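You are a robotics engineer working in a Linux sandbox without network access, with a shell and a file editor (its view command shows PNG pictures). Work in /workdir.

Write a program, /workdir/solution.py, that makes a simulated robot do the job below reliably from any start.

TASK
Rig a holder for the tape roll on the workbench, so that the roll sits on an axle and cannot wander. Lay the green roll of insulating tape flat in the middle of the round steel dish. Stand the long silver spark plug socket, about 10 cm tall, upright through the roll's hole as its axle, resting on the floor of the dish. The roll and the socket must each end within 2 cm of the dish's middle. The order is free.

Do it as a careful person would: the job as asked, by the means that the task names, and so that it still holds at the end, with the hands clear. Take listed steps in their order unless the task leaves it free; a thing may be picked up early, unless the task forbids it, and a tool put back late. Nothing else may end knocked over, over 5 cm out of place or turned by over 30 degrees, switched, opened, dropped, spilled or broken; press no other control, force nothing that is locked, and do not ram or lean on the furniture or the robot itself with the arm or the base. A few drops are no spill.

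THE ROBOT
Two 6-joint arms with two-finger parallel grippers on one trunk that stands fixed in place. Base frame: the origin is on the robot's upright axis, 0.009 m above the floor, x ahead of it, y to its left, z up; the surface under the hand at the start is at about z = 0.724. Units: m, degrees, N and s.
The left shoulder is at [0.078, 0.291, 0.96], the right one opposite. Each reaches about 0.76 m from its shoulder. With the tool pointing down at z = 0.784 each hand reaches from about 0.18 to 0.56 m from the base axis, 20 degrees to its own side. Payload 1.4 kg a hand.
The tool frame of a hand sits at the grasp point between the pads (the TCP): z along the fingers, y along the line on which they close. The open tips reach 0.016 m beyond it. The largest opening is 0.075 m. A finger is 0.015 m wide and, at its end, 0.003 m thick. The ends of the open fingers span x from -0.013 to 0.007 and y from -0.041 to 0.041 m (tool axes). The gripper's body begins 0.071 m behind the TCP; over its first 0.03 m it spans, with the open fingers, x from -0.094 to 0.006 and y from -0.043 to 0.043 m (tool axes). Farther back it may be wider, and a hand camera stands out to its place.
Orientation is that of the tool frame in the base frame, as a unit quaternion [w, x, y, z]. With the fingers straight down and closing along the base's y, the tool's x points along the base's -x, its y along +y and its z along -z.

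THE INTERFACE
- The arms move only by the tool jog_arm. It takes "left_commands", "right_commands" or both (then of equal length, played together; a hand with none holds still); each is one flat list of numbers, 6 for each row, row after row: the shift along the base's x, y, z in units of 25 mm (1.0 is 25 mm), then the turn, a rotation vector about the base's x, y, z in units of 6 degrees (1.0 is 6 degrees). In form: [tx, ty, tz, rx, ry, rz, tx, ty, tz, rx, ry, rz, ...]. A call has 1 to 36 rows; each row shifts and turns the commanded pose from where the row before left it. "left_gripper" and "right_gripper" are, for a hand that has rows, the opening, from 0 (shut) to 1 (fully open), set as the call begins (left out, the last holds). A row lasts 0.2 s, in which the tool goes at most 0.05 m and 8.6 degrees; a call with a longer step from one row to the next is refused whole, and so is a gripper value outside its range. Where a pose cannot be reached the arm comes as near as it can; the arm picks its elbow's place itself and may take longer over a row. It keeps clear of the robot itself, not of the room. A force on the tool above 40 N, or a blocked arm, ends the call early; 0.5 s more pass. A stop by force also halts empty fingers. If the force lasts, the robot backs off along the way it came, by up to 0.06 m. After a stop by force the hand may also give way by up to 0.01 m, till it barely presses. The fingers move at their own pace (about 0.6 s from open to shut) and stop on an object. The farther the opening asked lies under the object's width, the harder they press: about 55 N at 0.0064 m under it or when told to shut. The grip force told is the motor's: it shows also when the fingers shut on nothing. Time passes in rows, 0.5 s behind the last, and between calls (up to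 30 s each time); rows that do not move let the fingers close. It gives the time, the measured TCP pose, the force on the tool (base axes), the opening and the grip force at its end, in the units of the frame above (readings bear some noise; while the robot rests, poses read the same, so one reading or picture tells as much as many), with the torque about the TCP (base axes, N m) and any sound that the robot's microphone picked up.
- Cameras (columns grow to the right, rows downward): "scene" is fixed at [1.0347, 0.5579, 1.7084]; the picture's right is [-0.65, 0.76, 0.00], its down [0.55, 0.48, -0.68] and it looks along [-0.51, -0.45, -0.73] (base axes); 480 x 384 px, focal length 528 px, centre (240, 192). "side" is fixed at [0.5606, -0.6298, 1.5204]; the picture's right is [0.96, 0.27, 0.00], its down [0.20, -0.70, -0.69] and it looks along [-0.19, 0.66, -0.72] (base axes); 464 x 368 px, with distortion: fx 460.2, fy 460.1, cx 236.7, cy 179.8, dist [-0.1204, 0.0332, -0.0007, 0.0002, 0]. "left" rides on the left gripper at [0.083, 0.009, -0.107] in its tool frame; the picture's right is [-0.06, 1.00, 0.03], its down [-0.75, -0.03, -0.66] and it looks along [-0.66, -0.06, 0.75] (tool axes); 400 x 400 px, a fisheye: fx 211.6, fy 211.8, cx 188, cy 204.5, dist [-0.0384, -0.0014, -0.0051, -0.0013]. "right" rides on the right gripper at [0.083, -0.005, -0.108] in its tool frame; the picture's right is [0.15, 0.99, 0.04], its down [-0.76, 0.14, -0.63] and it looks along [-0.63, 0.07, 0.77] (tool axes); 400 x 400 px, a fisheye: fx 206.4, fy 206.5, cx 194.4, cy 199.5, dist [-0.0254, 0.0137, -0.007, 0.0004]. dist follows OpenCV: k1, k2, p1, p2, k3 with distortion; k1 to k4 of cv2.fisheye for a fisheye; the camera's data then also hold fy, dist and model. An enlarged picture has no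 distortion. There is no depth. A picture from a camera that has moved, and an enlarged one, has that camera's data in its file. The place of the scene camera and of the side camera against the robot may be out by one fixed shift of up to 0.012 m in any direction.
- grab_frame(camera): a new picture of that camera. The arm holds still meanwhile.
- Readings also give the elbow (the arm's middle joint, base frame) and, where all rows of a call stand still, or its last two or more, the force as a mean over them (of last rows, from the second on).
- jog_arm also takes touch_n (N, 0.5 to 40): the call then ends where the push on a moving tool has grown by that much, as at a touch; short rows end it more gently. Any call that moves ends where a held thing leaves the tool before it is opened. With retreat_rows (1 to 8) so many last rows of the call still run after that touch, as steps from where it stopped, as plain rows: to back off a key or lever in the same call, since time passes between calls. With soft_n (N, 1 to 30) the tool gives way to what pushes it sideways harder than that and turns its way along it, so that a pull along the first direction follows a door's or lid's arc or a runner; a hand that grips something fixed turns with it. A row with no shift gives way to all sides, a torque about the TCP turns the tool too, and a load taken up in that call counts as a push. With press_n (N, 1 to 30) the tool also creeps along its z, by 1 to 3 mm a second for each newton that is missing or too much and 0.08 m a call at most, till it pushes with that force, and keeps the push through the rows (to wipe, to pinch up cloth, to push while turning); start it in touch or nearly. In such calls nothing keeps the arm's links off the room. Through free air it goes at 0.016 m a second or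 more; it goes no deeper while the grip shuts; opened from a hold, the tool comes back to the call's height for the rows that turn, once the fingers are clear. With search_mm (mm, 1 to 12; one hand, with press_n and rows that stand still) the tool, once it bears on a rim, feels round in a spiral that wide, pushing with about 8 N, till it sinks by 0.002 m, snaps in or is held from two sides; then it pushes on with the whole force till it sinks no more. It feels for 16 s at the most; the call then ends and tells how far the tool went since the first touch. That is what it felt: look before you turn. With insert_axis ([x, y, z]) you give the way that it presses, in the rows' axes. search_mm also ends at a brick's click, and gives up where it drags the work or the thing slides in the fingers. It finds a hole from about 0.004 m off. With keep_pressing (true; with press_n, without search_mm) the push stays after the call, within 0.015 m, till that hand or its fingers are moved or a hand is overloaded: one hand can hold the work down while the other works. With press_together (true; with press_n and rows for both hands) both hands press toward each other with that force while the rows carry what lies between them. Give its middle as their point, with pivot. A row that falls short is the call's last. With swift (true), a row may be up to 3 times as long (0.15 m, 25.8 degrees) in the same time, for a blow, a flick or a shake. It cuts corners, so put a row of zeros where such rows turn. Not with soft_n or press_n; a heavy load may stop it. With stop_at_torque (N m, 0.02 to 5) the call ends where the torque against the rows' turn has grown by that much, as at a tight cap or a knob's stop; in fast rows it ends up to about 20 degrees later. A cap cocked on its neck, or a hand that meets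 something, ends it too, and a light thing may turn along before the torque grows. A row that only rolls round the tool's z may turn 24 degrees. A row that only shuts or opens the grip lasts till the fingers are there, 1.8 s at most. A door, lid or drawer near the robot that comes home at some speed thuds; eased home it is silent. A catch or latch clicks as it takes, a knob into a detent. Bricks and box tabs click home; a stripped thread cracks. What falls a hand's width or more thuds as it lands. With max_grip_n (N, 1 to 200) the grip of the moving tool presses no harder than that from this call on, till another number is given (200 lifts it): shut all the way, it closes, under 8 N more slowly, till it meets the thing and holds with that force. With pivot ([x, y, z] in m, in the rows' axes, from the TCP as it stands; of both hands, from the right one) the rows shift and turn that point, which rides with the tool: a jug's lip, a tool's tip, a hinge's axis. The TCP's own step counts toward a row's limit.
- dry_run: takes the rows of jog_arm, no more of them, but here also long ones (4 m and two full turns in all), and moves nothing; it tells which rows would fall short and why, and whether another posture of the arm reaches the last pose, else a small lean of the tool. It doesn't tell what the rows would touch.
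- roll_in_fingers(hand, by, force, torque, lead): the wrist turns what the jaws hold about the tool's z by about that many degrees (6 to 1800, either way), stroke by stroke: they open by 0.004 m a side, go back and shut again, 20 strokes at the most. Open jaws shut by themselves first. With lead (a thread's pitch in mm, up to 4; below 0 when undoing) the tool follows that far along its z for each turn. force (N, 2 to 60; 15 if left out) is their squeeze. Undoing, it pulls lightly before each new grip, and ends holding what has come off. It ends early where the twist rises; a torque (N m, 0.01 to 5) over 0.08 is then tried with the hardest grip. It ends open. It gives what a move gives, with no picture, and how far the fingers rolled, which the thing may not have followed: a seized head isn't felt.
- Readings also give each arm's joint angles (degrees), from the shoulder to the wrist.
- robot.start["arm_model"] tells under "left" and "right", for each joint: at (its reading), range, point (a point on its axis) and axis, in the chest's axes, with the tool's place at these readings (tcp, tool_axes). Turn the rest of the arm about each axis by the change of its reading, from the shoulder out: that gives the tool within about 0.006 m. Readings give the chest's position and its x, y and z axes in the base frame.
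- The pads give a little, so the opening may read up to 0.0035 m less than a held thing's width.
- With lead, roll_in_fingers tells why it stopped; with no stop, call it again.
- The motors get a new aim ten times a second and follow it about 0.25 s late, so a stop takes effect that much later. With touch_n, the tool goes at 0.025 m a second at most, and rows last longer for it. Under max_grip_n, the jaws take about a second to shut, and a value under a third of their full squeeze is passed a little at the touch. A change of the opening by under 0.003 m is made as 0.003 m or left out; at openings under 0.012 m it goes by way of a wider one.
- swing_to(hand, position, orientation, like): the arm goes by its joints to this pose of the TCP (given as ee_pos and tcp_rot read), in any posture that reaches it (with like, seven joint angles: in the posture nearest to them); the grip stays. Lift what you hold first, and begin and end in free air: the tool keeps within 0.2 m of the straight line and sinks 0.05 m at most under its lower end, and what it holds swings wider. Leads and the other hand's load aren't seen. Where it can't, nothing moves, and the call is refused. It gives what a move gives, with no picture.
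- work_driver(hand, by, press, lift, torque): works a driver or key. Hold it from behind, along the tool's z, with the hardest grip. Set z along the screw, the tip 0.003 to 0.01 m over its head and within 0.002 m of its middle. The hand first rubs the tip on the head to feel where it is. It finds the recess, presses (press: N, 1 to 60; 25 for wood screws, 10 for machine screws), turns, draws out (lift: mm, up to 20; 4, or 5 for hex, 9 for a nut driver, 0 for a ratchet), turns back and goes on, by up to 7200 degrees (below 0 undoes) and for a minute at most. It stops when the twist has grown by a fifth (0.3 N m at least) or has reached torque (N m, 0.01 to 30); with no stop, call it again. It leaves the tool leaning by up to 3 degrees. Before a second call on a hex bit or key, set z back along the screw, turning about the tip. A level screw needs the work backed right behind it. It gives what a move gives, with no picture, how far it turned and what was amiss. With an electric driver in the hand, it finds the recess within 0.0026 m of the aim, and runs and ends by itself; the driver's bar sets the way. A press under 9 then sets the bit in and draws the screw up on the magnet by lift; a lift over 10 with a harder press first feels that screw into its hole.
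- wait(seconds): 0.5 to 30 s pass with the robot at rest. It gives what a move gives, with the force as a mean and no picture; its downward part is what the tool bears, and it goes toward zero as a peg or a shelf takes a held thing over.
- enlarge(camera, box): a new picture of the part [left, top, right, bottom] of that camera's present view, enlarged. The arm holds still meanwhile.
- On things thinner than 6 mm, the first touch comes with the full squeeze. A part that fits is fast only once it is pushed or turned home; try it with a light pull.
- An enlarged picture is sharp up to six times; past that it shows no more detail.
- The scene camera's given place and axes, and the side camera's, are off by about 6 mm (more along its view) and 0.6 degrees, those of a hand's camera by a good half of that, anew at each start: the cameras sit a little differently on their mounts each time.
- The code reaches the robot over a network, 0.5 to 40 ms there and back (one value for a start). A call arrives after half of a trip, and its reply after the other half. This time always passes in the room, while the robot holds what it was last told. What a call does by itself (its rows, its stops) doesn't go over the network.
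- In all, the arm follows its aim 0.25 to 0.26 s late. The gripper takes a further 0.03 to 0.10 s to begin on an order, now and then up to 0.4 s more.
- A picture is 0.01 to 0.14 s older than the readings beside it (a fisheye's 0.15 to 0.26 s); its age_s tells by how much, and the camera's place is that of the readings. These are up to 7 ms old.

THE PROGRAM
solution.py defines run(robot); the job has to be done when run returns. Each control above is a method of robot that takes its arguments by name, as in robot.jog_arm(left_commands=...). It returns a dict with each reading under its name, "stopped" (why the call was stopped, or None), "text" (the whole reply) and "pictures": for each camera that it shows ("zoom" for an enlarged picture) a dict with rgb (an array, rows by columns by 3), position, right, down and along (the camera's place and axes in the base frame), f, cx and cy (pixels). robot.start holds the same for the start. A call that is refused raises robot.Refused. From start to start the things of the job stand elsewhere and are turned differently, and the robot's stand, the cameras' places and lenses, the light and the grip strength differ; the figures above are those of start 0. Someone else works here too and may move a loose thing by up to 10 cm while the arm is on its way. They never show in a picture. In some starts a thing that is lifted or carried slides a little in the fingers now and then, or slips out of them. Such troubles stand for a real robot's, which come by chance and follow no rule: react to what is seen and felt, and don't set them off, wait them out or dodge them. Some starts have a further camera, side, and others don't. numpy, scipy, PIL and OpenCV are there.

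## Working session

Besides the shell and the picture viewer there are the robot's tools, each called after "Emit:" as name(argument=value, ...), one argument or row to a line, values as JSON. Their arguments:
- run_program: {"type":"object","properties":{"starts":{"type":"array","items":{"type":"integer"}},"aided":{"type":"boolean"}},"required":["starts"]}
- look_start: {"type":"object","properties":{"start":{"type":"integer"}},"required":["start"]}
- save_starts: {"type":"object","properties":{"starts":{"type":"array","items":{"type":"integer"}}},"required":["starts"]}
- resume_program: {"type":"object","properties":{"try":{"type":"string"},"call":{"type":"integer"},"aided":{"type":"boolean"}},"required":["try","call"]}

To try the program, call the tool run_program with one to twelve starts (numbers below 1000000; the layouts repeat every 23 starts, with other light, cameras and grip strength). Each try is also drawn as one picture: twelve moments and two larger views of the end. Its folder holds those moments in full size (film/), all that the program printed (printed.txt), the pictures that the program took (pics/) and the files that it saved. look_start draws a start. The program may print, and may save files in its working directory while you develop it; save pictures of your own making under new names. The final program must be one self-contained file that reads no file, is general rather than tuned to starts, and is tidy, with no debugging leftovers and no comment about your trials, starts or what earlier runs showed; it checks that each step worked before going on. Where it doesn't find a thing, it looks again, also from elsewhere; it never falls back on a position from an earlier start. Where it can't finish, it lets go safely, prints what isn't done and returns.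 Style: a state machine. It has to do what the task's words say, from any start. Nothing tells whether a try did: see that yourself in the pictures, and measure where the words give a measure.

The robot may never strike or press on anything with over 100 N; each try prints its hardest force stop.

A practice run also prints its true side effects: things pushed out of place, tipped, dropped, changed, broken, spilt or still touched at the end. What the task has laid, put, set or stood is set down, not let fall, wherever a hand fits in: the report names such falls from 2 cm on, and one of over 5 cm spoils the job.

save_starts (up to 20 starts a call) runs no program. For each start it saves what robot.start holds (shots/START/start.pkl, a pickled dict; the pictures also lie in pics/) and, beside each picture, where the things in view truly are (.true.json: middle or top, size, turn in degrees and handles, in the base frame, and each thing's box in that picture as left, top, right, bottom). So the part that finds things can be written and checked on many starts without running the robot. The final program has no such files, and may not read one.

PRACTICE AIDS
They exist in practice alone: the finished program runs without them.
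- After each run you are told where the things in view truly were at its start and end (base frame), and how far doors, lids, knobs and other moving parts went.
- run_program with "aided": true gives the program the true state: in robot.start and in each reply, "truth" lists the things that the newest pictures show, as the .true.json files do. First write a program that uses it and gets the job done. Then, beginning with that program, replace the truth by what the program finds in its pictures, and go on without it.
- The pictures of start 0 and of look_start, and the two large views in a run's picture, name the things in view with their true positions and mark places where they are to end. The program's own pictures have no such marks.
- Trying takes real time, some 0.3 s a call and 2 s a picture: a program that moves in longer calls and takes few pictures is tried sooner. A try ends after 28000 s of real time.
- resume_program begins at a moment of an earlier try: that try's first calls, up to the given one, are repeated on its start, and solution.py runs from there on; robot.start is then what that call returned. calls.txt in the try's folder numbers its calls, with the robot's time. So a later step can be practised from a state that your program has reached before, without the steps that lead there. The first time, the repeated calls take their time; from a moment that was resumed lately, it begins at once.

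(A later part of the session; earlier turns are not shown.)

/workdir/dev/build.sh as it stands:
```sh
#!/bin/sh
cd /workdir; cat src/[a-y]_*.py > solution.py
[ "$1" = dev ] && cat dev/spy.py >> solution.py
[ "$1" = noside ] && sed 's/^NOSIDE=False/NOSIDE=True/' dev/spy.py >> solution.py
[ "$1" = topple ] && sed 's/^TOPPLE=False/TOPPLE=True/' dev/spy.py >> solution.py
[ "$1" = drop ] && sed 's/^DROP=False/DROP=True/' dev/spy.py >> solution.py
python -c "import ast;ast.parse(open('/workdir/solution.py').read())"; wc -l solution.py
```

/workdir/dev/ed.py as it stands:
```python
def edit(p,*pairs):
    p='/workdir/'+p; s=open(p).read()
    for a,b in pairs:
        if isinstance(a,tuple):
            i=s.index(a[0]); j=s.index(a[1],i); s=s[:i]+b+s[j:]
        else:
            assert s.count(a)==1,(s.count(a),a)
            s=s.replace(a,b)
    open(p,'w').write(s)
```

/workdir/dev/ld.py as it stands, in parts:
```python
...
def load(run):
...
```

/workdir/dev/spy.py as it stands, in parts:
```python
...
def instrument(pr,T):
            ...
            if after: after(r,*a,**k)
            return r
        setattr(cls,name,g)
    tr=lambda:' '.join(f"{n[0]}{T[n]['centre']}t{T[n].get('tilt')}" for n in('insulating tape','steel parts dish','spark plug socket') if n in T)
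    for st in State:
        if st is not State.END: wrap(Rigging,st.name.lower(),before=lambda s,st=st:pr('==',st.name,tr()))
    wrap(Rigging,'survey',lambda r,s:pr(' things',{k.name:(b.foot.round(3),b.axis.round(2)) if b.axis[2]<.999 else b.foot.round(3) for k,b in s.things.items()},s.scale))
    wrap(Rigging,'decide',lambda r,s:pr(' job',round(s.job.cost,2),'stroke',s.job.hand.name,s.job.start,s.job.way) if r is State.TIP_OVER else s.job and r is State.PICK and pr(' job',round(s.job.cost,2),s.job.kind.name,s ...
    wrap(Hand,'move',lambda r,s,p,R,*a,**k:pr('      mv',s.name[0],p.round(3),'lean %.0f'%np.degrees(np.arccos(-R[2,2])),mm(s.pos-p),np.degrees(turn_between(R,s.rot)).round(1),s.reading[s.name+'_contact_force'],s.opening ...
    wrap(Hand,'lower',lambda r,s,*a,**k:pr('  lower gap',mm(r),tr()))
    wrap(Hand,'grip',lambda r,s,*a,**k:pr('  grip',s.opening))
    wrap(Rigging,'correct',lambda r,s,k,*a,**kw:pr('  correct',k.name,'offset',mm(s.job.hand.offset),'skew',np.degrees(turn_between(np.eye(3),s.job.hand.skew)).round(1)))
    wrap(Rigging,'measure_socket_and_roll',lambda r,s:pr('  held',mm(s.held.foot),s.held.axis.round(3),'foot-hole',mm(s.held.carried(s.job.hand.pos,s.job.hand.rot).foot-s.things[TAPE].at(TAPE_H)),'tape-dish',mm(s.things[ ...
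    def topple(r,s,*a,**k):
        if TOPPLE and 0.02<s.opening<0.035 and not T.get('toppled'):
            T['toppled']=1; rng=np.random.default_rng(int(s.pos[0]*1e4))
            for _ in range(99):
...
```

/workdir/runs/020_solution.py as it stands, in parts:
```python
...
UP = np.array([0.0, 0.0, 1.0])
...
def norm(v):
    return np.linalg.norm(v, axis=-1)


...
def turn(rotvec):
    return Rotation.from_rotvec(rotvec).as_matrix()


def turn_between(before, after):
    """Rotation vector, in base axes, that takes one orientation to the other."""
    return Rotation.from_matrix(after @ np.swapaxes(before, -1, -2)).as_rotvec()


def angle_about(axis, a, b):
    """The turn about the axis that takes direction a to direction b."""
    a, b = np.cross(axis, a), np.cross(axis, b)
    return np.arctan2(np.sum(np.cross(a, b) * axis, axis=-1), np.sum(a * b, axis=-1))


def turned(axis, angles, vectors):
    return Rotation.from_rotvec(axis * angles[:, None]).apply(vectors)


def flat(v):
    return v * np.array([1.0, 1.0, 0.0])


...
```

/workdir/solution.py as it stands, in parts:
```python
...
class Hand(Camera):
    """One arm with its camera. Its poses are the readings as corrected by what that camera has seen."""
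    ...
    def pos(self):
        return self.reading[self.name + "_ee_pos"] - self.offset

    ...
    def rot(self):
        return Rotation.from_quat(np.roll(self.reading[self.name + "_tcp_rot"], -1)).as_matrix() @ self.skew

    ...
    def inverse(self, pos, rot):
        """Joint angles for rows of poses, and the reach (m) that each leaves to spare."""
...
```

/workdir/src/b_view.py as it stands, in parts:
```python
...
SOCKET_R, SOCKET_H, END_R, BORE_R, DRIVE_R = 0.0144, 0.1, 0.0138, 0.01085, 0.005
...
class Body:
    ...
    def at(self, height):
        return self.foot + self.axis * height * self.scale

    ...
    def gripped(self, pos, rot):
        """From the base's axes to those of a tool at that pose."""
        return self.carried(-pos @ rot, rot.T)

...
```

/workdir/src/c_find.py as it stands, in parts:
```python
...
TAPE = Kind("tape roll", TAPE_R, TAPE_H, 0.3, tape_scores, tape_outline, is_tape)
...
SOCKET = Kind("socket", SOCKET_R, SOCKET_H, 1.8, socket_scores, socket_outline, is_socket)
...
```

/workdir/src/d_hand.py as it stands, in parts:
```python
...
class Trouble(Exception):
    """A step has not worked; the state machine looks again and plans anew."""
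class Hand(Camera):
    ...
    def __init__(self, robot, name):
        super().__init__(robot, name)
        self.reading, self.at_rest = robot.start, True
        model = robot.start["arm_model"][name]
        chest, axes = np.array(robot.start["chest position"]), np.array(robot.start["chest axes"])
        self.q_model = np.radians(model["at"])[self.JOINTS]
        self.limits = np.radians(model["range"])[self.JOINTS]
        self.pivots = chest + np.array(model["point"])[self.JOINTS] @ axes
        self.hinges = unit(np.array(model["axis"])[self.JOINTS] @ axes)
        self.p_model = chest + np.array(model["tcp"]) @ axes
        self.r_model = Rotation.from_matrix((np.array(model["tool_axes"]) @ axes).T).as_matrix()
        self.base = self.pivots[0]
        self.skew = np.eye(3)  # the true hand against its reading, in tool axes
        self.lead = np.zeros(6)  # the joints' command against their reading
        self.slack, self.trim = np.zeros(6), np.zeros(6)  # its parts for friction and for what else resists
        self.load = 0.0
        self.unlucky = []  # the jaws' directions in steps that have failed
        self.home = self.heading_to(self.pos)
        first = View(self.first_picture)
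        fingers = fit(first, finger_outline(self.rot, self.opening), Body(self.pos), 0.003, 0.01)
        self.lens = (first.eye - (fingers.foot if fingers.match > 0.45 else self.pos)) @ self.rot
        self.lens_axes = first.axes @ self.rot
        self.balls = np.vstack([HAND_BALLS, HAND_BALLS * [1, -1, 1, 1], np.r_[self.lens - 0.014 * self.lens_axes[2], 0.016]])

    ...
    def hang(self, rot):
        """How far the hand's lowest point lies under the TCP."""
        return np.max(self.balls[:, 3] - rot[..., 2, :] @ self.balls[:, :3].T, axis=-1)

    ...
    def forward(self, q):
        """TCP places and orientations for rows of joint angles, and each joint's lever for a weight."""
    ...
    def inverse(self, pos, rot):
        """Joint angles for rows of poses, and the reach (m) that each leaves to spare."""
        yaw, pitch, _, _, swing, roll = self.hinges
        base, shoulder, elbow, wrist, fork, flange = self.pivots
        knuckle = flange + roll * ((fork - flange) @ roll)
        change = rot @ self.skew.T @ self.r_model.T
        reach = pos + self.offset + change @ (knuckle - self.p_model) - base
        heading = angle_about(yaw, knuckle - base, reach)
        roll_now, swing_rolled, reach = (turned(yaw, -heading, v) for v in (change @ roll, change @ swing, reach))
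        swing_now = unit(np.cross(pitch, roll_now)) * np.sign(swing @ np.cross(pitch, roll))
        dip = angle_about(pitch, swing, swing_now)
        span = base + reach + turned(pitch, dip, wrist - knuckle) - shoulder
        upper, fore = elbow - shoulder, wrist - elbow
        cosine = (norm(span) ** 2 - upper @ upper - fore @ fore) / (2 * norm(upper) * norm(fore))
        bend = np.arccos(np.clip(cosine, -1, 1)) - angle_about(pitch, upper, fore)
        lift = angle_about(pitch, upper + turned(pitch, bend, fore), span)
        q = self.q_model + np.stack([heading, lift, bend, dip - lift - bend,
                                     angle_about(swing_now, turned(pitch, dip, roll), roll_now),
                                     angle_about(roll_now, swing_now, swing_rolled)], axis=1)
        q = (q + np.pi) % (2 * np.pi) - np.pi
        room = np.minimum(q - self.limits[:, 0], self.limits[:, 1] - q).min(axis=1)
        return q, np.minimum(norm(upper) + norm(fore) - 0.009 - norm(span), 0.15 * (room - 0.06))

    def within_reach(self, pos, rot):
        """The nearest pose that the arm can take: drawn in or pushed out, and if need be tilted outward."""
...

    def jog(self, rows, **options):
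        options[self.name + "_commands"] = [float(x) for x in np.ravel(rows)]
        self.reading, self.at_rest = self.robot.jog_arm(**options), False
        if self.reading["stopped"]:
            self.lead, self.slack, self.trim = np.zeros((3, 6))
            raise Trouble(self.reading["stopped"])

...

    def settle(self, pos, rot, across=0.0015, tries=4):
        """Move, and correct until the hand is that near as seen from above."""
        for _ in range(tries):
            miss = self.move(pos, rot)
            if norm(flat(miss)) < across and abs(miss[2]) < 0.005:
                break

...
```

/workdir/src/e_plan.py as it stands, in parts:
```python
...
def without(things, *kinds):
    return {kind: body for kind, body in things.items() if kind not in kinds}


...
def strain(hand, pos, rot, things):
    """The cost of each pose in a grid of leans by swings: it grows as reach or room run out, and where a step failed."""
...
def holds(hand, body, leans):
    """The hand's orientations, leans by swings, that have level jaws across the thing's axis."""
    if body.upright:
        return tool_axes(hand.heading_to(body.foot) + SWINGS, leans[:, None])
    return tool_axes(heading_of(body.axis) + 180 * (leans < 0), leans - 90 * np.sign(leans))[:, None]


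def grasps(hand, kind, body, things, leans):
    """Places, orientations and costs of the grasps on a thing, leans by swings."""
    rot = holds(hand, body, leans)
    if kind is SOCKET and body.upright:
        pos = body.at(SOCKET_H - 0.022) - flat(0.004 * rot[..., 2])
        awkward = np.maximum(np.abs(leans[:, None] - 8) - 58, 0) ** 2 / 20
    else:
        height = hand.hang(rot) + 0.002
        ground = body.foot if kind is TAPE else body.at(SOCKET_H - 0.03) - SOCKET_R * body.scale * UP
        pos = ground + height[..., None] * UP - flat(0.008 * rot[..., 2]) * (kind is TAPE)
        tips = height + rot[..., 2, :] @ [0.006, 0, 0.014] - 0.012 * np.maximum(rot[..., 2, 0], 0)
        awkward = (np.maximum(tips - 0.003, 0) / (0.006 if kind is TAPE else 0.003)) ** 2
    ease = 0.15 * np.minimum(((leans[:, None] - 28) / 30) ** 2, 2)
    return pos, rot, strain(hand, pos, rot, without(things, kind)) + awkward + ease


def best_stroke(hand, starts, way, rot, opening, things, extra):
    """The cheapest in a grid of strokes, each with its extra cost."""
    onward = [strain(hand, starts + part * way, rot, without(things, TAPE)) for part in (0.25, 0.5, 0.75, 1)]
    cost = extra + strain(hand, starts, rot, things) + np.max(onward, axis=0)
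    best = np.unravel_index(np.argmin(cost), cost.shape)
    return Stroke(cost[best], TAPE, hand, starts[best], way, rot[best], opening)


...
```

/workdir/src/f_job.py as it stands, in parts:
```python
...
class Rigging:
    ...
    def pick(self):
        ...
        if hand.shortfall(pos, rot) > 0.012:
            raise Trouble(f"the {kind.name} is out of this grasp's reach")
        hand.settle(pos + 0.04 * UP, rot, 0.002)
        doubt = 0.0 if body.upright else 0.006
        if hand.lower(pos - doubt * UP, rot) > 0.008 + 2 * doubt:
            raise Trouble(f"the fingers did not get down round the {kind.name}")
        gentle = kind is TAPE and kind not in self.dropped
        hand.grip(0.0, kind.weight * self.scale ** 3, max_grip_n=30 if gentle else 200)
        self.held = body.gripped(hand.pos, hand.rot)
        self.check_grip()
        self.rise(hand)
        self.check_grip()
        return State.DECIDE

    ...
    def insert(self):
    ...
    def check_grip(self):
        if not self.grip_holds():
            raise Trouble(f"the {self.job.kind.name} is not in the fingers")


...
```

```bash
cd /workdir && for s in 32 42 45; do echo "--- $s"; grep -v " fit \|allow" runs/029_start$s/log.txt | grep -m1 -B7 -A5 "stopped short" | cut -c1-190; done; python - <<'E'
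import pickle,re,numpy as np
np.set_printoptions(precision=2,suppress=True,linewidth=200)
for s in(32,42,45):
    st,rec=pickle.load(open(f'runs/029_start{s}/rec.pkl','rb'))
    cs=[int(l.split()[0]) for l in open(f'runs/029_start{s}/log.txt') if 'stopped short' in l][:3]
    print(s,cs,st['arm_model']['right']['range'])
    for i in range(cs[0]-8,cs[-1]+1):
        n,k,r=rec[i-1]
        if n=='jog_arm':
            rows=np.reshape(k.get('right_commands',[0]*6),(-1,6)); print(i,len(rows),rows.sum(0),r['right_joint angles'],r['right_ee_pos'],[ (a,str(b)[:150]) for a,b in r.items() if a not in st and 'truth' not in a and 'mean' not in a][:1])
E
```

```text
--- 32
140  things {'tape roll': array([0.684, 0.072, 0.789]), 'dish': array([0.68 , 0.071, 0.775]), 'socket': (array([ 0.35 , -0.071,  0.789]), array([ 0.72, -0.69,  0.  ]))} 0.9851129569498407
140 == DECIDE i[0.689, 0.071, 0.802]t0 s[0.686, 0.07, 0.8]t0 s[0.388, -0.11, 0.791]t90
141  job 0.96 socket right (array([ 0.458, -0.093,  0.775]), array([0., 0., 1.]))
141 == PICK i[0.689, 0.071, 0.802]t0 s[0.686, 0.07, 0.8]t0 s[0.388, -0.11, 0.791]t90
142       mv r [0.68  0.071 0.934] lean 30 [-168.6  -80.7   -3.1] [-0.5  1.   0.2] [-9.2, -6.3, -3.0] 0.0746
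146   correct dish offset [ 8.4 -6.   2.6] skew [ 0.8 -1.1 -0.5]
147   !! None {'right hand out of reach, approached as far as the arm can': 'row 14 (row 14: joint 4 at its end (1 is at the shoulder); short by 0.004 m and 3.0 degrees)'}
147 PRINT PICK: the right arm has stopped short
147 == WITHDRAW i[0.689, 0.071, 0.802]t0 s[0.686, 0.07, 0.8]t0 s[0.388, -0.11, 0.791]t90
148       mv r [ 0.284 -0.468  1.024] lean 20 [ 5.5  7.1 -5.8] [-14.   -1.6  15.6] [0.8, 0.2, -0.1] 0.0746
148 == SURVEY i[0.689, 0.071, 0.802]t0 s[0.686, 0.07, 0.8]t0 s[0.388, -0.11, 0.791]t90
151  things {'tape roll': array([0.684, 0.072, 0.789]), 'dish': array([0.68 , 0.071, 0.775]), 'socket': (array([ 0.35 , -0.072,  0.789]), array([ 0.72, -0.69,  0.  ]))} 0.9851129569498407
151 == DECIDE i[0.689, 0.071, 0.802]t0 s[0.686, 0.07, 0.8]t0 s[0.388, -0.11, 0.791]t90
--- 42
146       mv l [0.275 0.48  1.032] lean 20 [1.3 7.2 1. ] [0.4 0.1 0. ] [-0.2, 0.6, -1.0] 0.0749
147       mv r [0.608 0.127 0.942] lean 30 [-92.9 -68.3 -15.7] [ 0.3 -0.4 -0.4] [-7.7, -6.6, -1.9] 0.0745
151   correct dish offset [-23.4  14.8  20.8] skew [ 1.6  4.7 -1.1]
152       mv r [ 0.589 -0.129  0.942] lean 20 [-25.5  -6.1 -15.8] [-0.2  2.1  0.4] [-6.0, -1.3, -3.1] 0.0745
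154   correct socket offset [-13.4   4.8  20.8] skew [ 1.6  4.7 -1.1]
155       mv r [ 0.553 -0.125  0.943] lean 18 [8.2 2.8 0.1] [ 1.4 -3.7 -0.1] [13.3, 4.2, 3.7] 0.0745
156       mv r [ 0.606 -0.118  0.942] lean 20 [-40.7 -11.3 -38.1] [-0.2  1.2  0.1] [-12.4, -3.2, -3.2] 0.0745
159 PRINT PICK: the right arm has stopped short
159 == WITHDRAW i[0.602, 0.139, 0.812]t0 s[0.598, 0.136, 0.809]t0 s[0.571, -0.128, 0.8]t90
160       mv r [ 0.55  -0.141  0.945] lean 7 [-45.6 -16.   -5.3] [ 2.1 -3.4 -0.3] [9.4, 3.3, 2.2] 0.0745
161       mv r [ 0.264 -0.491  1.032] lean 20 [ 2.4 -6.3 32.3] [-0.9 -0.   0.4] [2.5, -1.6, 2.0] 0.0745
161 == SURVEY i[0.602, 0.139, 0.812]t0 s[0.598, 0.136, 0.809]t0 s[0.571, -0.128, 0.8]t90
164  things {'tape roll': array([0.619, 0.137, 0.796]), 'dish': array([0.615, 0.134, 0.782]), 'socket': (array([ 0.546, -0.155,  0.797]), array([0.85, 0.53, 0.  ]))} 0.9941060595201248
--- 45
164 == DECIDE i[0.628, 0.132, 0.745]t0 s[0.621, 0.133, 0.743]t0 s[0.414, -0.155, 0.735]t90
165  job 0.61 socket right (array([ 0.418, -0.167,  0.727]), array([0., 0., 1.]))
165 == PICK i[0.628, 0.132, 0.745]t0 s[0.621, 0.133, 0.743]t0 s[0.414, -0.155, 0.735]t90
166   !! None {'right hand out of reach, approached as far as the arm can': "row 11 (row 11: the arm can't take that pose from this posture; short by 0.006 m and 0.0 degrees)"}
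166       mv r [0.628 0.123 0.879] lean 30 [-86.5 -80.6  18. ] [-1.3  0.3 -0.6] [-4.7, -3.4, -0.4] 0.0748
170   correct dish offset [-6.  13.9 -0.6] skew [ 1.   1.9 -0.6]
171   !! None {'right hand out of reach, approached as far as the arm can': "row 3 (row 3: the arm can't take that pose from this posture; short by 0.007 m and 2.0 degrees)"}
171 PRINT PICK: the right arm has stopped short
171 == WITHDRAW i[0.628, 0.132, 0.745]t0 s[0.621, 0.133, 0.743]t0 s[0.414, -0.155, 0.735]t90
172 PRINT WITHDRAW: the right arm has stopped short
172 == WITHDRAW i[0.628, 0.132, 0.745]t0 s[0.621, 0.133, 0.743]t0 s[0.414, -0.155, 0.735]t90
173 PRINT WITHDRAW: the right arm has stopped short
173 == WITHDRAW i[0.628, 0.132, 0.745]t0 s[0.621, 0.133, 0.743]t0 s[0.414, -0.155, 0.735]t90
32 [147, 153, 156] [[-148.0, 173.0], [-88.0, 118.0], [0.0, 0.0], [2.0, 175.0], [-88.0, 88.0], [2.0, 178.0], [-118.0, 118.0]]
142 22 [ 8.83 19.46 -4.17  0.8  -0.57 10.96] [32.3, 48.0, 0.0, 49.1, 55.1, 89.6, 1.6] [0.5155, -0.0097, 0.9333] [("right joints allow a turn about the tool's z of", '[120.0, -120.0]')]
147 19 [ -4.12  -4.74   0.53   1.79  10.38 -10.98] [15.9, 49.1, 0.0, 51.4, 87.4, 67.9, 42.4] [0.429, -0.1013, 0.9367] [('right hand out of reach, approached as far as the arm can', 'row 14 (row 14: joint 4 at its end (1 is at the shoulder); short by 0.004 m and 3.0 degrees)')]
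148 27 [ -5.27 -14.66   3.27  -6.68  -5.95   0.57] [-30.0, -12.3, 0.0, 108.4, 55.4, 95.5, -12.1] [0.2983, -0.4666, 1.0211] [("right joints allow a turn about the tool's z of", '[140.0, -110.0]')]
153 18 [10.21 16.4  -5.05  1.68 -0.04  8.58] [25.8, 48.4, 0.0, 56.0, 46.7, 88.8, -3.4] [0.5519, -0.0609, 0.9001] [("right joints allow a turn about the tool's z of", '[120.0, -110.0]')]
154 4 [ 0.14  0.24  1.22 -1.12 -2.35  2.34] [28.8, 40.2, 0.0, 69.3, 33.2, 92.7, -18.8] [0.5554, -0.0526, 0.9203] [("right joints allow a turn about the tool's z of", '[140.0, -100.0]')]
155 2 [-0.21 -0.1   1.51  0.1  -0.21  0.  ] [28.8, 37.0, 0.0, 67.7, 36.6, 92.7, -19.2] [0.5514, -0.0551, 0.9542] [("right joints allow a turn about the tool's z of", '[140.0, -100.0]')]
156 19 [ -9.42 -16.62   4.82   1.38   2.25 -13.87] [-32.2, 0.3, 0.0, 80.6, 75.4, 94.0, 4.9] [0.3182, -0.4719, 1.0848] [("right joints allow a turn about the tool's z of", '[120.0, -130.0]')]
42 [159, 197, 201] [[-148.0, 173.0], [-88.0, 118.0], [0.0, 0.0], [2.0, 175.0], [-88.0, 88.0], [2.0, 178.0], [-118.0, 118.0]]
152 7 [ 1.6  -7.3   0.43 -0.83  1.66 -1.03] [19.1, 47.8, 0.0, 44.9, 65.5, 82.7, -10.2] [0.5397, -0.1201, 0.9472] [("right joints allow a turn about the tool's z of", '[130.0, -110.0]')]
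155 1 [ 0.29  0.1   0.62  0.21 -0.61 -0.  ] [19.0, 45.7, 0.0, 45.7, 62.8, 82.5, -10.2] [0.548, -0.1176, 0.9639] [("right joints allow a turn about the tool's z of", '[130.0, -110.0]')]
156 2 [ 0.24 -0.39 -2.02 -0.37  0.7  -0.06] [18.2, 49.0, 0.0, 47.9, 60.6, 82.7, -10.9] [0.5515, -0.1249, 0.9249] [("right joints allow a turn about the tool's z of", '[130.0, -110.0]')]
159 4 [-0.88 -0.36 -4.84 -0.74  2.2  -0.01] [17.6, 63.3, 0.0, 46.1, 61.1, 82.8, -11.4] [0.5368, -0.136, 0.8098] [("right joints allow a turn about the tool's z of", '[130.0, -110.0]')]
160 10 [-1.68 -0.61  6.77  0.46 -0.86  0.04] [17.1, 41.4, 0.0, 51.8, 73.5, 81.8, -11.6] [0.4912, -0.152, 0.9604] [("right joints allow a turn about the tool's z of", '[130.0, -110.0]')]
161 16 [ -9.62 -13.58   4.75  -0.68  -1.49 -12.47] [-46.1, -9.0, 0.0, 89.2, 74.5, 87.5, -2.2] [0.2532, -0.4929, 1.0853] [("right joints allow a turn about the tool's z of", '[130.0, -120.0]')]
166 27 [ 9.85 22.22 -6.11 -0.04 -1.31 13.5 ] [39.1, 49.6, 0.0, 46.6, 49.5, 89.4, 2.6] [0.5005, 0.0622, 0.9412] [("right joints allow a turn about the tool's z of", '[110.0, -120.0]')]
171 2 [-0.17 -0.14  0.73 -0.    0.   -0.  ] [39.2, 49.4, 0.0, 46.2, 51.5, 89.4, 2.6] [0.4948, 0.0584, 0.9416] [("right joints allow a turn about the tool's z of", '[110.0, -120.0]')]
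172 2 [-0.25 -0.21  0.67 -0.    0.    0.  ] [39.2, 47.3, 0.0, 45.7, 53.7, 89.4, 2.6] [0.4897, 0.0544, 0.9617] [("right joints allow a turn about the tool's z of", '[110.0, -120.0]')]
173 7 [ 2.77 -6.85 -0.09 -0.27  0.72 -0.87] [18.6, 46.4, 0.0, 46.3, 60.3, 81.0, -10.6] [0.5557, -0.1143, 0.9575] [("right joints allow a turn about the tool's z of", '[130.0, -110.0]')]
176 2 [-0.03 -0.51 -1.93 -0.47  0.89 -0.06] [17.6, 49.5, 0.0, 47.0, 60.4, 81.3, -11.4] [0.5555, -0.1252, 0.9259] [("right joints allow a turn about the tool's z of", '[130.0, -110.0]')]
179 3 [ 1.6   0.48 -2.38  0.19 -0.74 -0.02] [17.5, 58.0, 0.0, 45.2, 49.9, 81.5, -11.6] [0.5951, -0.1151, 0.8687] [("right joints allow a turn about the tool's z of", '[130.0, -100.0]')]
180 1 [ 0.69  0.38  0.95  0.31 -0.94  0.01] [17.7, 57.7, 0.0, 46.3, 45.7, 81.8, -11.4] [0.6073, -0.1093, 0.8712] [("right joints allow a turn about the tool's z of", '[130.0, -100.0]')]
181 1 [-0.04  0.    0.19  0.08  0.    0.01] [17.6, 57.2, 0.0, 46.3, 45.4, 81.6, -11.4] [0.6095, -0.1092, 0.8767] [("right joints allow a turn about the tool's z of", '[130.0, -110.0]')]
182 1 [-0.37 -0.1  -0.63 -0.19  0.56  0.03] [17.6, 57.3, 0.0, 45.5, 47.7, 81.5, -11.5] [0.6031, -0.1115, 0.8765] [("right joints allow a turn about the tool's z of", '[130.0, -110.0]')]
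183 1 [-0.25 -0.05 -0.24 -0.11  0.3  -0.  ] [17.7, 57.8, 0.0, 45.3, 49.5, 81.6, -11.5] [0.5964, -0.1128, 0.8706] [("right joints allow a turn about the tool's z of", '[130.0, -110.0]')]
184 1 [ 0.19  0.06 -0.23  0.03 -0.1  -0.02] [17.7, 58.5, 0.0, 44.8, 48.6, 81.6, -11.5] [0.6005, -0.111, 0.868] [("right joints allow a turn about the tool's z of", '[130.0, -110.0]')]
185 1 [-0.01 -0.03 -0.22 -0.03  0.06 -0.02] [17.5, 58.9, 0.0, 45.6, 47.5, 81.6, -11.2] [0.6017, -0.1128, 0.8619] [("right joints allow a turn about the tool's z of", '[130.0, -110.0]')]
186 1 [-0.06  0.05 -0.23 -0.02  0.03  0.05] [17.7, 59.1, 0.0, 47.2, 46.2, 81.6, -11.2] [0.599, -0.1109, 0.8518] [("right joints allow a turn about the tool's z of", '[130.0, -110.0]')]
187 1 [ 0.03 -0.06 -0.25  0.01 -0.04  0.03] [17.6, 59.2, 0.0, 47.5, 45.4, 81.5, -11.5] [0.6009, -0.1116, 0.8503] [("right joints allow a turn about the tool's z of", '[130.0, -100.0]')]
188 1 [-0.09 -0.03 -0.25 -0.03  0.02 -0.01] [17.5, 59.2, 0.0, 50.2, 43.5, 81.5, -11.5] [0.5975, -0.1137, 0.8374] [("right joints allow a turn about the tool's z of", '[130.0, -100.0]')]
189 1 [ 0.02  0.05 -0.27  0.02 -0.09  0.02] [17.6, 59.2, 0.0, 51.3, 41.7, 81.6, -11.6] [0.5992, -0.1125, 0.8327] [("right joints allow a turn about the tool's z of", '[130.0, -100.0]')]
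190 1 [-0.08 -0.   -0.27  0.01  0.01 -0.03] [17.6, 59.2, 0.0, 53.2, 39.8, 81.6, -11.5] [0.5983, -0.1129, 0.8248] [("right joints allow a turn about the tool's z of", '[130.0, -110.0]')]
191 1 [-0.07  0.01 -0.28  0.03  0.01  0.01] [17.8, 59.3, 0.0, 55.1, 38.0, 81.6, -11.5] [0.5956, -0.1118, 0.8156] [("right joints allow a turn about the tool's z of", '[130.0, -110.0]')]
192 1 [ 0.03 -0.09 -0.13  0.02 -0.03 -0.06] [17.7, 59.3, 0.0, 55.4, 37.4, 81.6, -11.5] [0.5974, -0.1121, 0.815] [("right joints allow a turn about the tool's z of", '[130.0, -110.0]')]
193 1 [-0.06 -0.04 -0.1  -0.    0.03 -0.02] [17.6, 58.9, 0.0, 56.4, 36.5, 81.6, -11.3] [0.597, -0.1127, 0.8148] [("right joints allow a turn about the tool's z of", '[130.0, -110.0]')]
194 7 [0. 0. 0. 0. 0. 0.] [17.6, 58.6, 0.0, 57.1, 35.7, 81.8, -11.3] [0.5978, -0.1132, 0.8142] [("right joints allow a turn about the tool's z of", '[130.0, -110.0]')]
195 8 [-0.58 -0.15  6.12  0.5  -0.76  0.04] [17.4, 46.9, 0.0, 50.4, 52.6, 80.4, -11.3] [0.5754, -0.1185, 0.9401] [("right joints allow a turn about the tool's z of", '[130.0, -110.0]')]
196 2 [-0.22 -0.06  0.8   0.01 -0.01  0.  ] [17.3, 46.6, 0.0, 46.5, 56.8, 80.3, -11.3] [0.5722, -0.1201, 0.9589] [("right joints allow a turn about the tool's z of", '[130.0, -110.0]')]
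197 25 [ -3.66  -3.25   1.03   1.46  -2.07 -20.23] [21.2, 31.2, 0.0, 60.3, 85.1, 123.5, 114.4] [0.4871, -0.1971, 1.0059] [("right joints allow a turn about the tool's z of", '[0.0, -10.0]')]
198 25 [ 3.86  3.25 -1.84 -1.02  1.07 20.34] [17.1, 45.0, 0.0, 50.2, 52.9, 79.9, -11.0] [0.5754, -0.1193, 0.958] [("right joints allow a turn about the tool's z of", '[130.0, -110.0]')]
201 25 [ -4.43  -3.42   0.94   0.68  -1.6  -20.25] [21.4, 31.1, 0.0, 65.3, 85.2, 123.2, 113.8] [0.4701, -0.2014, 0.9827] [("right joints allow a turn about the tool's z of", '[0.0, -10.0]')]
45 [171, 172, 173] [[-148.0, 173.0], [-88.0, 118.0], [0.0, 0.0], [2.0, 175.0], [-88.0, 88.0], [2.0, 178.0], [-118.0, 118.0]]
166 12 [ 9.22  9.83 -3.08  1.46 -1.8   1.89] [37.0, 68.8, 0.0, 18.7, 61.9, 90.3, 0.9] [0.5331, 0.0567, 0.8965] [('right hand out of reach, approached as far as the arm can', "row 11 (row 11: the arm can't take that pose from this posture; short by 0.006 m and 0.0 degrees)")]
171 21 [-5.43 -9.03 -1.26 -9.44  4.24  7.74] [36.9, 69.1, 0.0, 17.9, 62.9, 90.1, -0.6] [0.5325, 0.0542, 0.8971] [('right hand out of reach, approached as far as the arm can', "row 3 (row 3: the arm can't take that pose from this posture; short by 0.007 m and 2.0 degrees)")]
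172 16 [-3.15 -0.79  4.1   7.27 -4.94 -9.53] [50.3, 16.7, 0.0, 108.9, -4.0, 134.3, 60.0] [0.4514, 0.0321, 0.9858] [("right joints allow a turn about the tool's z of", '[50.0, -180.0]')]
173 20 [ 0.11  0.09  0.17  0.08 -0.11  0.1 ] [50.5, 15.4, 0.0, 109.2, -5.9, 134.2, 59.8] [0.4514, 0.036, 0.9998] [("right joints allow a turn about the tool's z of", '[50.0, -180.0]')]
```

```bash
cd /workdir && cat dev/replay.py; grep -v " fit \|allow" runs/029_start42/log.txt | awk '$1>=120 && $1<=152' | cut -c1-170
```

```text
"""replay a recorded run with the program that made it; keep the measure() and search() inputs"""
import sys,pickle,cv2,numpy as np,os,io,contextlib
from multiprocessing import Pool
def go(run):
    G={}; exec(open(f'/workdir/runs/{run[:3]}_solution.py').read(),G)
    st,rec=pickle.load(open(f'/workdir/runs/{run}/rec.pkl','rb')); it=iter(enumerate(rec)); out=[]; cur={}; T={}
    class Robot:
        start=st
        class Refused(Exception): pass
        def __getattr__(s,n):
            def g(**k):
                i,(m,kk,r)=next(it); assert m==n,(i,m,n); cur['i']=i+1; r=dict(r)
                for t in r.get('truth',[]): T[t['name']]=t
                if 'pictures' in r: r['pictures']={c:dict(p,rgb=cv2.imdecode(p['rgb'],1)) for c,p in r['pictures'].items()}
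                return r
            return g
    def keep(cls,name):
        f=getattr(cls,name)
        def g(s,*a):
            v=f(s,*a); R=cur['R']
            out.append(dict(run=run,i=cur['i'],what=name,cam=s.name,pic=v.picture,eye=v.eye,axes=v.axes,bench=R.bench,scale=R.scale,truth=T.get('spark plug socket'),things={k.name:(b.foot,b.axis) for k,b in R.things.items()},aim=a[0] if a else None)); return v
        setattr(cls,name,g)
    keep(G['Camera'],'frame'); keep(G['Camera'],'zoom')
    r0=G['Rigging'].run
    G['Rigging'].run=lambda s:(cur.update(R=s),r0(s))
    os.makedirs('/tmp/'+run,exist_ok=True); os.chdir('/tmp/'+run)
    try:
        with contextlib.redirect_stdout(io.StringIO()): G['run'](Robot())
    except (AssertionError,StopIteration) as e: print(run,'diverged',e)
    pickle.dump(out,open(f'/workdir/runs/{run}/looks.pkl','wb')); return run,len(out)
if __name__=='__main__': print(Pool(2).map(go,sys.argv[1:]))
120       mv l [ 0.546 -0.177  0.885] lean 58 [-1.3  0.3  3.7] [-0.   0.2  0. ] [-6.7, 6.6, 0.3] 0.0749
121       mv l [ 0.546 -0.177  0.882] lean 58 [ 1.  -1.   3.2] [-0.4 -0.2 -0.1] [-1.3, 0.0, 1.7] 0.0749
122       mv l [ 0.546 -0.177  0.878] lean 58 [ 0.2  0.6 -1.7] [-0.1 -0.1  0.2] [-6.1, 5.7, 1.7] 0.0749
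123       mv l [ 0.546 -0.177  0.869] lean 58 [-0.5 -1.3  1.9] [-0.2 -0.2  0. ] [0.4, -1.1, 2.1] 0.0749
124       mv l [ 0.546 -0.177  0.864] lean 58 [-0.1 -0.3 -2. ] [ 0.1  0.2 -0. ] [0.6, -0.9, 2.4] 0.0749
125       mv l [ 0.546 -0.177  0.859] lean 58 [-0.6  0.3 -0.2] [0.3 0.2 0.2] [0.5, -0.5, 1.4] 0.0749
125   lower gap -1.2 i[0.602, 0.139, 0.812]t0 s[0.598, 0.136, 0.809]t0 s[0.533, -0.179, 0.837]t0
126   grip 0.0256
126 TOPPLE [0.866 0.5   0.   ]
127       mv l [ 0.573 -0.162  0.856] lean 55 [1.1 3.9 3. ] [0.3 0.  0.4] [8.2, -6.9, -1.3] 0.0256
128   grip 0.0749
128 PRINT PICK: toppled on purpose
128 == WITHDRAW i[0.602, 0.139, 0.812]t0 s[0.598, 0.136, 0.809]t0 s[0.56, -0.158, 0.832]t39
129       mv l [ 0.576 -0.16   0.955] lean 56 [-20.   18.    0.2] [ 1.3  1.5 -0.1] [1.4, -1.0, -2.8] 0.0749
130       mv l [0.293 0.144 1.032] lean 20 [ 1.1  1.7 -5. ] [-0.1 -0.8  0.5] [-1.5, 1.6, -2.3] 0.0749
130 == SURVEY i[0.602, 0.139, 0.812]t0 s[0.598, 0.136, 0.809]t0 s[0.571, -0.128, 0.8]t90
144  things {'tape roll': array([0.619, 0.137, 0.796]), 'dish': array([0.615, 0.134, 0.782]), 'socket': (array([ 0.546, -0.155,  0.797]), array([0.85, 0.52, 0.  ]))} 0.99
144 == DECIDE i[0.602, 0.139, 0.812]t0 s[0.598, 0.136, 0.809]t0 s[0.571, -0.128, 0.8]t90
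145  job 5.9 socket right (array([ 0.548, -0.13 ,  0.797]), array([-0., -1.,  0.]))
145 == PICK i[0.602, 0.139, 0.812]t0 s[0.598, 0.136, 0.809]t0 s[0.571, -0.128, 0.8]t90
146       mv l [0.275 0.48  1.032] lean 20 [1.3 7.2 1. ] [0.4 0.1 0. ] [-0.2, 0.6, -1.0] 0.0749
147       mv r [0.608 0.127 0.942] lean 30 [-92.9 -68.3 -15.7] [ 0.3 -0.4 -0.4] [-7.7, -6.6, -1.9] 0.0745
151   correct dish offset [-23.4  14.8  20.8] skew [ 1.6  4.7 -1.1]
152       mv r [ 0.589 -0.129  0.942] lean 20 [-25.5  -6.1 -15.8] [-0.2  2.1  0.4] [-6.0, -1.3, -3.1] 0.0745
```

```bash
cd /workdir && cat > dev/rp.py <<'E'
"""python dev/rp.py run from to : replay, print Hand.move internals"""
import sys,pickle,cv2,numpy as np,os,io,contextlib
run,a,b=sys.argv[1],int(sys.argv[2]),int(sys.argv[3])
G={}; exec(open(f'/workdir/runs/{run}/solution.py').read(),G)
st,rec=pickle.load(open(f'/workdir/runs/{run}/rec.pkl','rb')); it=iter(enumerate(rec)); cur={'i':0}
class Robot:
    start=st
    class Refused(Exception): pass
    def __getattr__(s,n):
        def g(**k):
            i,(m,kk,r)=next(it); assert m==n and i<b,(i,m,n); cur['i']=i+1; r=dict(r)
            if 'pictures' in r: r['pictures']={c:dict(p,rgb=cv2.imdecode(p['rgb'],1)) for c,p in r['pictures'].items()}
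            return r
        return g
f=G['Hand'].move; D=lambda x:np.degrees(x).round(1)
def mv(s,*x,**k):
    try: return f(s,*x,**k)
    finally:
        if cur['i']>=a:
            q,sp=s.inverse(s.pos[None],s.rot[None]); print(cur['i'],s.name[0],'ik-read',D(q[0])-np.array(s.reading[s.name+'_joint angles'])[s.JOINTS],'spare',sp.round(4),'lead',D(s.lead),'trim',D(s.trim),file=sys.stderr)
G['Hand'].move=mv
os.makedirs('/tmp/'+run,exist_ok=True); os.chdir('/tmp/'+run)
try:
    with contextlib.redirect_stdout(io.StringIO()): G['run'](Robot())
except (AssertionError,StopIteration) as e: print('end',e)
E
(python dev/rp.py 029_start42 146 162 2>&1 & python dev/rp.py 029_start45 160 173 > /tmp/o45 2>&1; wait; cat /tmp/o45) | cut -c1-200
```

```text
146 l ik-read [-0.1  0.   0.   0.   0.   0. ] spare [0.0346] lead [ 0.7 -1.4  1.4 -1.4 -0.6  0.6] trim [ 0.7 -1.   1.5 -1.8 -0.4  0.6]
147 r ik-read [-0.1  0.1 -0.2  0.1  0.  -0.1] spare [0.0127] lead [  0.4  10.6 -20.6  14.6   0.6   0.2] trim [  0.4   9.9 -20.2  14.2   0.6   0.2]
152 r ik-read [ 0.   0.  -0.2  0.   0.  -0.1] spare [0.0098] lead [  0.1  15.2 -32.4  19.8   1.    0.1] trim [  0.3  14.5 -32.   19.4   1.    0.3]
155 r ik-read [ 0.   0.  -0.1  0.   0.1  0. ] spare [0.0108] lead [  0.1  19.3 -40.6  27.9   1.1  -0.1] trim [  0.3  18.6 -40.2  27.5   1.    0.2]
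156 r ik-read [ 0.   0.   0.1 -0.2  0.1  0. ] spare [0.0139] lead [ -0.1  22.7 -55.5  38.2   1.4  -0.2] trim [  0.1  22.  -55.1  37.8   1.2   0. ]
159 r ik-read [ 0.   0.2 -0.3  0.2  0.1 -0.1] spare [0.011] lead [  0.3  22.1 -64.4  32.5   1.4   0.3] trim [0. 0. 0. 0. 0. 0.]
160 r ik-read [ 0.   0.   0.1 -0.1  0.1  0. ] spare [0.0193] lead [  0.3   7.9 -16.9  12.2   1.2  -0.2] trim [  0.4   8.  -16.5  11.8   1.    0. ]
161 r ik-read [0.  0.1 0.  0.  0.  0.1] spare [0.0263] lead [ 0.4  4.2 -5.9  5.8  1.   1.1] trim [ 0.5  4.9 -6.3  5.7  0.9  0.8]
end (162, 'enlarge', 'enlarge')
160 r ik-read [ 0.   0.  -0.2  0.2  0.   0. ] spare [0.099] lead [-0.5 -0.7 -1.3  5.1 -1.7  0.6] trim [-0.4  0.  -0.9  4.7 -1.7  0.7]
161 r ik-read [ 0.1  0.   0.1 -0.1  0.1  0.1] spare [0.0723] lead [-0.9 -4.8  2.6 -0.  -2.5  3. ] trim [-1.  -4.1  2.7 -0.1 -2.6  2.8]
166 r ik-read [ 0.  -0.4  0.9 -0.5  0.   0. ] spare [-0.0083] lead [ 0.3 -7.8 15.6 -9.7 -3.3  3.8] trim [ 0.1 -7.9 15.7 -9.7 -3.1  3.6]
171 r ik-read [ 0.  -0.2  0.5 -0.2  0.  -0.1] spare [-0.0086] lead [  0.6 -25.1  60.8  11.6  20.  -44.3] trim [0. 0. 0. 0. 0. 0.]
172 r ik-read [0. 0. 0. 0. 0. 0.] spare [0.1053] lead [-24.4 -26.2   7.   55.8 -44.2 -56.7] trim [0. 0. 0. 0. 0. 0.]
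173 r ik-read [ 0.   0.1 -0.1  0.1  0.   0.1] spare [0.1057] lead [-24.7 -25.    6.   57.6 -44.4 -57.1] trim [0. 0. 0. 0. 0. 0.]
173 r ik-read [ 0.   0.1 -0.1  0.1  0.   0.1] spare [0.1057] lead [-24.7 -25.    6.   57.6 -44.4 -57.1] trim [0. 0. 0. 0. 0. 0.]
end (173, 'jog_arm', 'jog_arm')
```

```bash
cd /workdir && grep -c "out of reach, appr" runs/02[1-9]*/log.txt | grep -v ":0"; grep -h "out of reach, appr" runs/02[1-8]*/log.txt | cut -c1-200 | head; python - <<'E'
import sys; sys.path.insert(0,'dev')
from ed import edit
edit('src/d_hand.py',
('''        self.lead = np.zeros(6)  # the joints' command against their reading
        self.slack, self.trim = np.zeros(6), np.zeros(6)  # its parts for friction and for what else resists
''','''        self.slack = np.zeros(6)  # by which each joint's command leads it, for friction
        self.lead = np.zeros(6)  # the further shift and turn by which the tool's command leads it
        self.trim = np.zeros(6)  # the lead to aim for, apart from that for the load
'''),
("        bend = np.arccos(np.clip(cosine, -1, 1))","        bend = np.arccos(np.clip(cosine, -1, 0.96))"),
(("    def jog(self, rows, **options):","    def settle("),'''    def between(self, before, after):
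        """The tool's shifts and turns between rows of joint angles."""
        (pos, rot, _), (new_pos, new_rot, _) = self.forward(before), self.forward(after)
        return np.hstack([new_pos - pos, turn_between(rot, new_rot)])

    def path_to(self, pos, rot, speed):
        """Joint angles for an eased move round the shoulder, and the share of the way done at each."""
        first, last = self.inverse(np.array([self.pos, pos]), np.array([self.rot, rot]))[0]
        count = int(1 + max(norm(pos - self.pos) / (0.2 * speed), np.degrees(np.abs(last - first).max()) / 5))
        ease = (1 - np.cos(np.linspace(0, np.pi, count + 1))) / 2
        sweep = angle_about(UP, self.pos - self.base, pos - self.base)
        spokes = np.outer(1 - ease, self.pos - self.base) + np.outer(ease, turn(-sweep * UP) @ (pos - self.base))
        axes = self.forward(first + np.outer(ease, last - first))[1]
        path = self.inverse(self.base + turned(UP, sweep * ease, spokes), axes)[0]
        return np.clip(path, self.limits[:, 0] + 0.045, self.limits[:, 1] - 0.045), ease

    def jog(self, rows, **options):
        options[self.name + "_commands"] = [float(x) for x in np.ravel(rows)]
        self.reading, self.at_rest = self.robot.jog_arm(**options), False
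        if self.reading["stopped"] or "out of reach" in self.reading["text"]:
            self.slack, self.lead, self.trim = np.zeros((3, 6))
            raise Trouble(self.reading["stopped"] or f"the {self.name} arm has come to the end of its reach")

    def move(self, pos, rot, speed=0.15):
        """One move to the nearest pose in reach, each joint led by its play and sag; tell the way that is left."""
        pos, rot = self.within_reach(pos, rot)
        path, ease = self.path_to(pos, rot, speed)
        leads = self.trim + self.between(path, path + self.load * self.forward(path)[2] / self.STIFFNESS)
        leads += np.outer(1 - ease, self.lead - leads[0])
        slacks = [self.slack]
        for way in np.diff(path, axis=0):
            slacks.append(slacks[-1] + np.minimum(way ** 2 / 2e-5, 1) * (np.sign(way) * self.PLAY - slacks[-1]))
        aims = path + slacks
        rows = (self.between(aims[:-1], aims[1:]) + np.diff(leads, axis=0)) / np.repeat([0.025, np.radians(6)], 3)
        parts = 1 + np.maximum(norm(rows[:, :3]) / 1.95, norm(rows[:, 3:]) / 1.4).astype(int)
        rows = np.repeat(rows / parts[:, None], parts, axis=0)
        for first in range(0, len(rows), 36):
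            self.jog(rows[first:first + 36])
        reached = self.inverse(self.pos[None], self.rot[None])[0]
        self.slack = np.clip(aims[-1] - reached[0], -self.PLAY, self.PLAY)
        self.slack += 0.6 * (slacks[-1] - self.slack) * (np.abs(reached[0] - path[0]) > np.radians(0.15))
        miss = self.between(reached + self.slack, aims[-1:])[0]
        self.lead, self.trim = leads[-1] + miss, self.trim + miss
        if norm(self.trim[:3]) > 0.06:
            self.trim = np.zeros(6)
            raise Trouble(f"the {self.name} arm is held back")
        return pos - self.pos

'''))
edit('src/e_plan.py',
(("def grasps(hand","def best_stroke"),'''def grasps(hand, kind, body, things, leans):
    """Places, orientations and costs of the grasps on a thing, leans by swings; on the lying socket, by side shifts."""
    rot = holds(hand, body, leans)
    if kind is SOCKET and body.upright:
        pos = body.at(SOCKET_H - 0.022) - flat(0.004 * rot[..., 2])
        awkward = np.maximum(np.abs(leans[:, None] - 8) - 58, 0) ** 2 / 20
    else:
        height = hand.hang(rot) + 0.002
        ground = body.foot if kind is TAPE else body.at(SOCKET_H - 0.03) - SOCKET_R * body.scale * UP
        pos = ground + height[..., None] * UP - flat(0.008 * rot[..., 2]) * (kind is TAPE)
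        tips = height + rot[..., 2, :] @ [0.006, 0, 0.014] - 0.012 * np.maximum(rot[..., 2, 0], 0)
        awkward = (np.maximum(tips - 0.003, 0) / (0.006 if kind is TAPE else 0.003)) ** 2
    if not body.upright:
        sides = np.array([-1, 0, 1])
        pos, rot, awkward = pos + 0.023 * sides[:, None] * rot[..., 1], rot.repeat(3, axis=1), awkward + np.abs(sides)
    ease = 0.15 * np.minimum(((leans[:, None] - 28) / 30) ** 2, 2)
    return pos, rot, strain(hand, pos, rot, without(things, kind)) + awkward + ease


'''))
edit('src/f_job.py',
('''        self.held = body.gripped(hand.pos, hand.rot)
        self.check_grip()
        self.rise''','''        self.held = body.gripped(hand.pos, hand.rot)
        self.held.foot[1] = 0.0  # the jaws have centred it
        self.check_grip()
        self.rise'''))
edit('dev/spy.py',("s.reading[s.name+'_contact_force'],s.opening","s.reading[s.name+'_contact_force'],s.opening,'trim',mm(s.trim[:3]).round(0),np.degrees(s.trim[3:]).round(0)"))
E
sh dev/build.sh topple
```

```text
runs/021_start19/log.txt:1
runs/021_start22/log.txt:1
runs/029_start32/log.txt:1
runs/029_start42/log.txt:2
runs/029_start44/log.txt:1
runs/029_start45/log.txt:3
 50   !! None {'right hand out of reach, approached as far as the arm can': "row 1 (row 1: the arm can't take that pose from this posture; short by 0.0 m and 4.0 degrees)"}
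 77   !! None {'left hand out of reach, approached as far as the arm can': "row 1 (row 1: the arm can't take that pose from this posture; short by 0.0 m and 3.0 degrees)"}
1523 solution.py
```

```bash
cd /workdir && for s in 19 22; do grep -v " fit \|allow" runs/021_start$s/log.txt | grep -B4 -A4 "out of reach" | cut -c1-150; done; python - <<'E'
import pickle,numpy as np
np.set_printoptions(precision=2,suppress=True,linewidth=200)
for s,c in((19,50),(22,77)):
    st,rec=pickle.load(open(f'runs/021_start{s}/rec.pkl','rb'))
    for i in (c-1,c):
        n,k,r=rec[i-1]
        if n=='jog_arm':
            h='left' if 'left_commands' in k else 'right'; print(np.reshape(k[h+'_commands'],(-1,6))[:3],r[h+'_joint angles'])
print(rec[c-1][2]['text'][:600])
E
```

```text
 47       mv r [ 0.555 -0.06   0.789] lean 50 [2.4 2.2 6.7] [ 0.6 -0.9  0.1] [0.8, -0.3, 3.4] 0.0619
 48       mv r [ 0.555 -0.06   0.788] lean 50 [2.9 2.1 6.4] [ 0.8 -1.2 -0.1] [0.1, -0.6, 5.5] 0.0619
 49       mv r [ 0.555 -0.06   0.788] lean 50 [3.1 1.5 6.4] [ 0.9 -1.1 -0. ] [-1.2, -0.6, 5.0] 0.0619
 49   lower gap 35.1 i[0.569, -0.065, 0.799]t3 s[0.598, 0.136, 0.809]t0 s[0.533, -0.179, 0.837]t0
 50   !! None {'right hand out of reach, approached as far as the arm can': "row 1 (row 1: the arm can't take that pose from this posture; short by 0.
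 50   grip 0.075
 50 == WITHDRAW i[0.571, -0.063, 0.797]t0 s[0.598, 0.136, 0.809]t0 s[0.533, -0.179, 0.837]t0
 51       mv r [ 0.56  -0.059  0.948] lean 52 [-3.6 -1.6 -6.7] [ 1.7 -2.4  0. ] [-2.9, -3.8, -3.1] 0.075
 52       mv r [ 0.556 -0.06   0.954] lean 54 [-0.3  0.1  6.8] [ 0.3 -0.7  0. ] [-1.3, -0.5, -3.0] 0.075
 74       mv l [0.619 0.125 0.758] lean 32 [-0.1  0.6 -0.1] [0.1 0.2 0.1] [-7.6, 1.8, 1.1] 0.0588
 75       mv l [0.619 0.125 0.751] lean 32 [ 4.2 -1.2  7. ] [-0.3 -1.  -0. ] [0.8, 0.2, 3.2] 0.0588
 76       mv l [0.619 0.125 0.751] lean 32 [ 4.1 -1.1  6.6] [-0.3 -0.9 -0. ] [1.1, 0.3, 4.2] 0.0588
 76   lower gap 19.8 i[0.625, 0.129, 0.746]t1 s[0.621, 0.133, 0.743]t0 s[0.525, -0.018, 0.769]t0
 77   !! None {'left hand out of reach, approached as far as the arm can': "row 1 (row 1: the arm can't take that pose from this posture; short by 0.0
 77   grip 0.0748
 77 == WITHDRAW i[0.626, 0.129, 0.745]t0 s[0.621, 0.133, 0.743]t0 s[0.525, -0.018, 0.769]t0
 78       mv l [0.623 0.124 0.879] lean 33 [-2.2  1.2 -5. ] [-0.8 -1.8  0.3] [5.5, -1.5, -2.6] 0.0748
 79       mv l [0.314 0.181 0.97 ] lean 20 [ 3.6  0.3 19. ] [-0.6 -1.1  0.2] [3.7, -1.0, 1.7] 0.0748
[[-0.11 -0.08 -0.25 -0.12  0.18  0.01]] [32.4, 44.6, 0.0, 97.7, -13.2, 118.9, 23.7]
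[[0. 0. 0. 0. 0. 0.]
 [0. 0. 0. 0. 0. 0.]
 [0. 0. 0. 0. 0. 0.]] [32.4, 44.4, 0.0, 97.7, -13.5, 119.0, 23.7]
[[-0.27  0.08 -0.32  0.08  0.27  0.  ]] [17.3, 62.2, 0.0, 65.3, 17.4, 90.5, -0.5]
[[0. 0. 0. 0. 0. 0.]
 [0. 0. 0. 0. 0. 0.]
 [0. 0. 0. 0. 0. 0.]] [17.3, 62.1, 0.0, 65.2, 17.5, 90.5, -0.5]
clock: 61.0
left_ee_pos: [0.6211, 0.1273, 0.7607]
left_tcp_rot: [0.3, 0.146, 0.942, -0.04]
left_contact_force: [1.5, 0.0, -0.7]
left_mean force: [-2.32, 0.58, 0.17]
left_ft_torque: [-0.02, 0.02, 0.02]
left_opening: 0.0748
left_finger_force: 0.0
left_joint angles: [17.3, 62.1, 0.0, 65.2, 17.5, 90.5, -0.5]
left_elbow: [0.302, 0.225, 1.0839]
left hand out of reach, approached as far as the arm can: row 1 (row 1: the arm can't take that pose from this posture; short by 0.0 m and 3.0 degrees)
right_ee_pos: [0.2746, -0.4801, 0.97]
right_tcp_rot: [0.165, 0.336, 0.925, -0.061]
right_contact_force: [2.
```

```bash
cd /workdir && python - <<'E'
import sys; sys.path.insert(0,'dev')
from ed import edit
edit('src/d_hand.py',
(("    def jog(self, rows, **options):","    def move("),'''    def jog(self, rows, **options):
        """Send the rows and tell whether all were done; if not, the command is back at the tool."""
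        options[self.name + "_commands"] = [float(x) for x in np.ravel(rows)]
        self.reading, self.at_rest = self.robot.jog_arm(**options), False
        if self.reading["stopped"] or "out of reach" in self.reading["text"]:
            self.slack, self.lead, self.trim = np.zeros((3, 6))
            return False
        return True

'''),
("            self.jog(rows[first:first + 36])\n",'''            if not self.jog(rows[first:first + 36]):
                raise Trouble(self.reading["stopped"] or f"the {self.name} arm has come to the end of its reach")
'''))
E
sh dev/build.sh topple
```

```text
1526 solution.py
```

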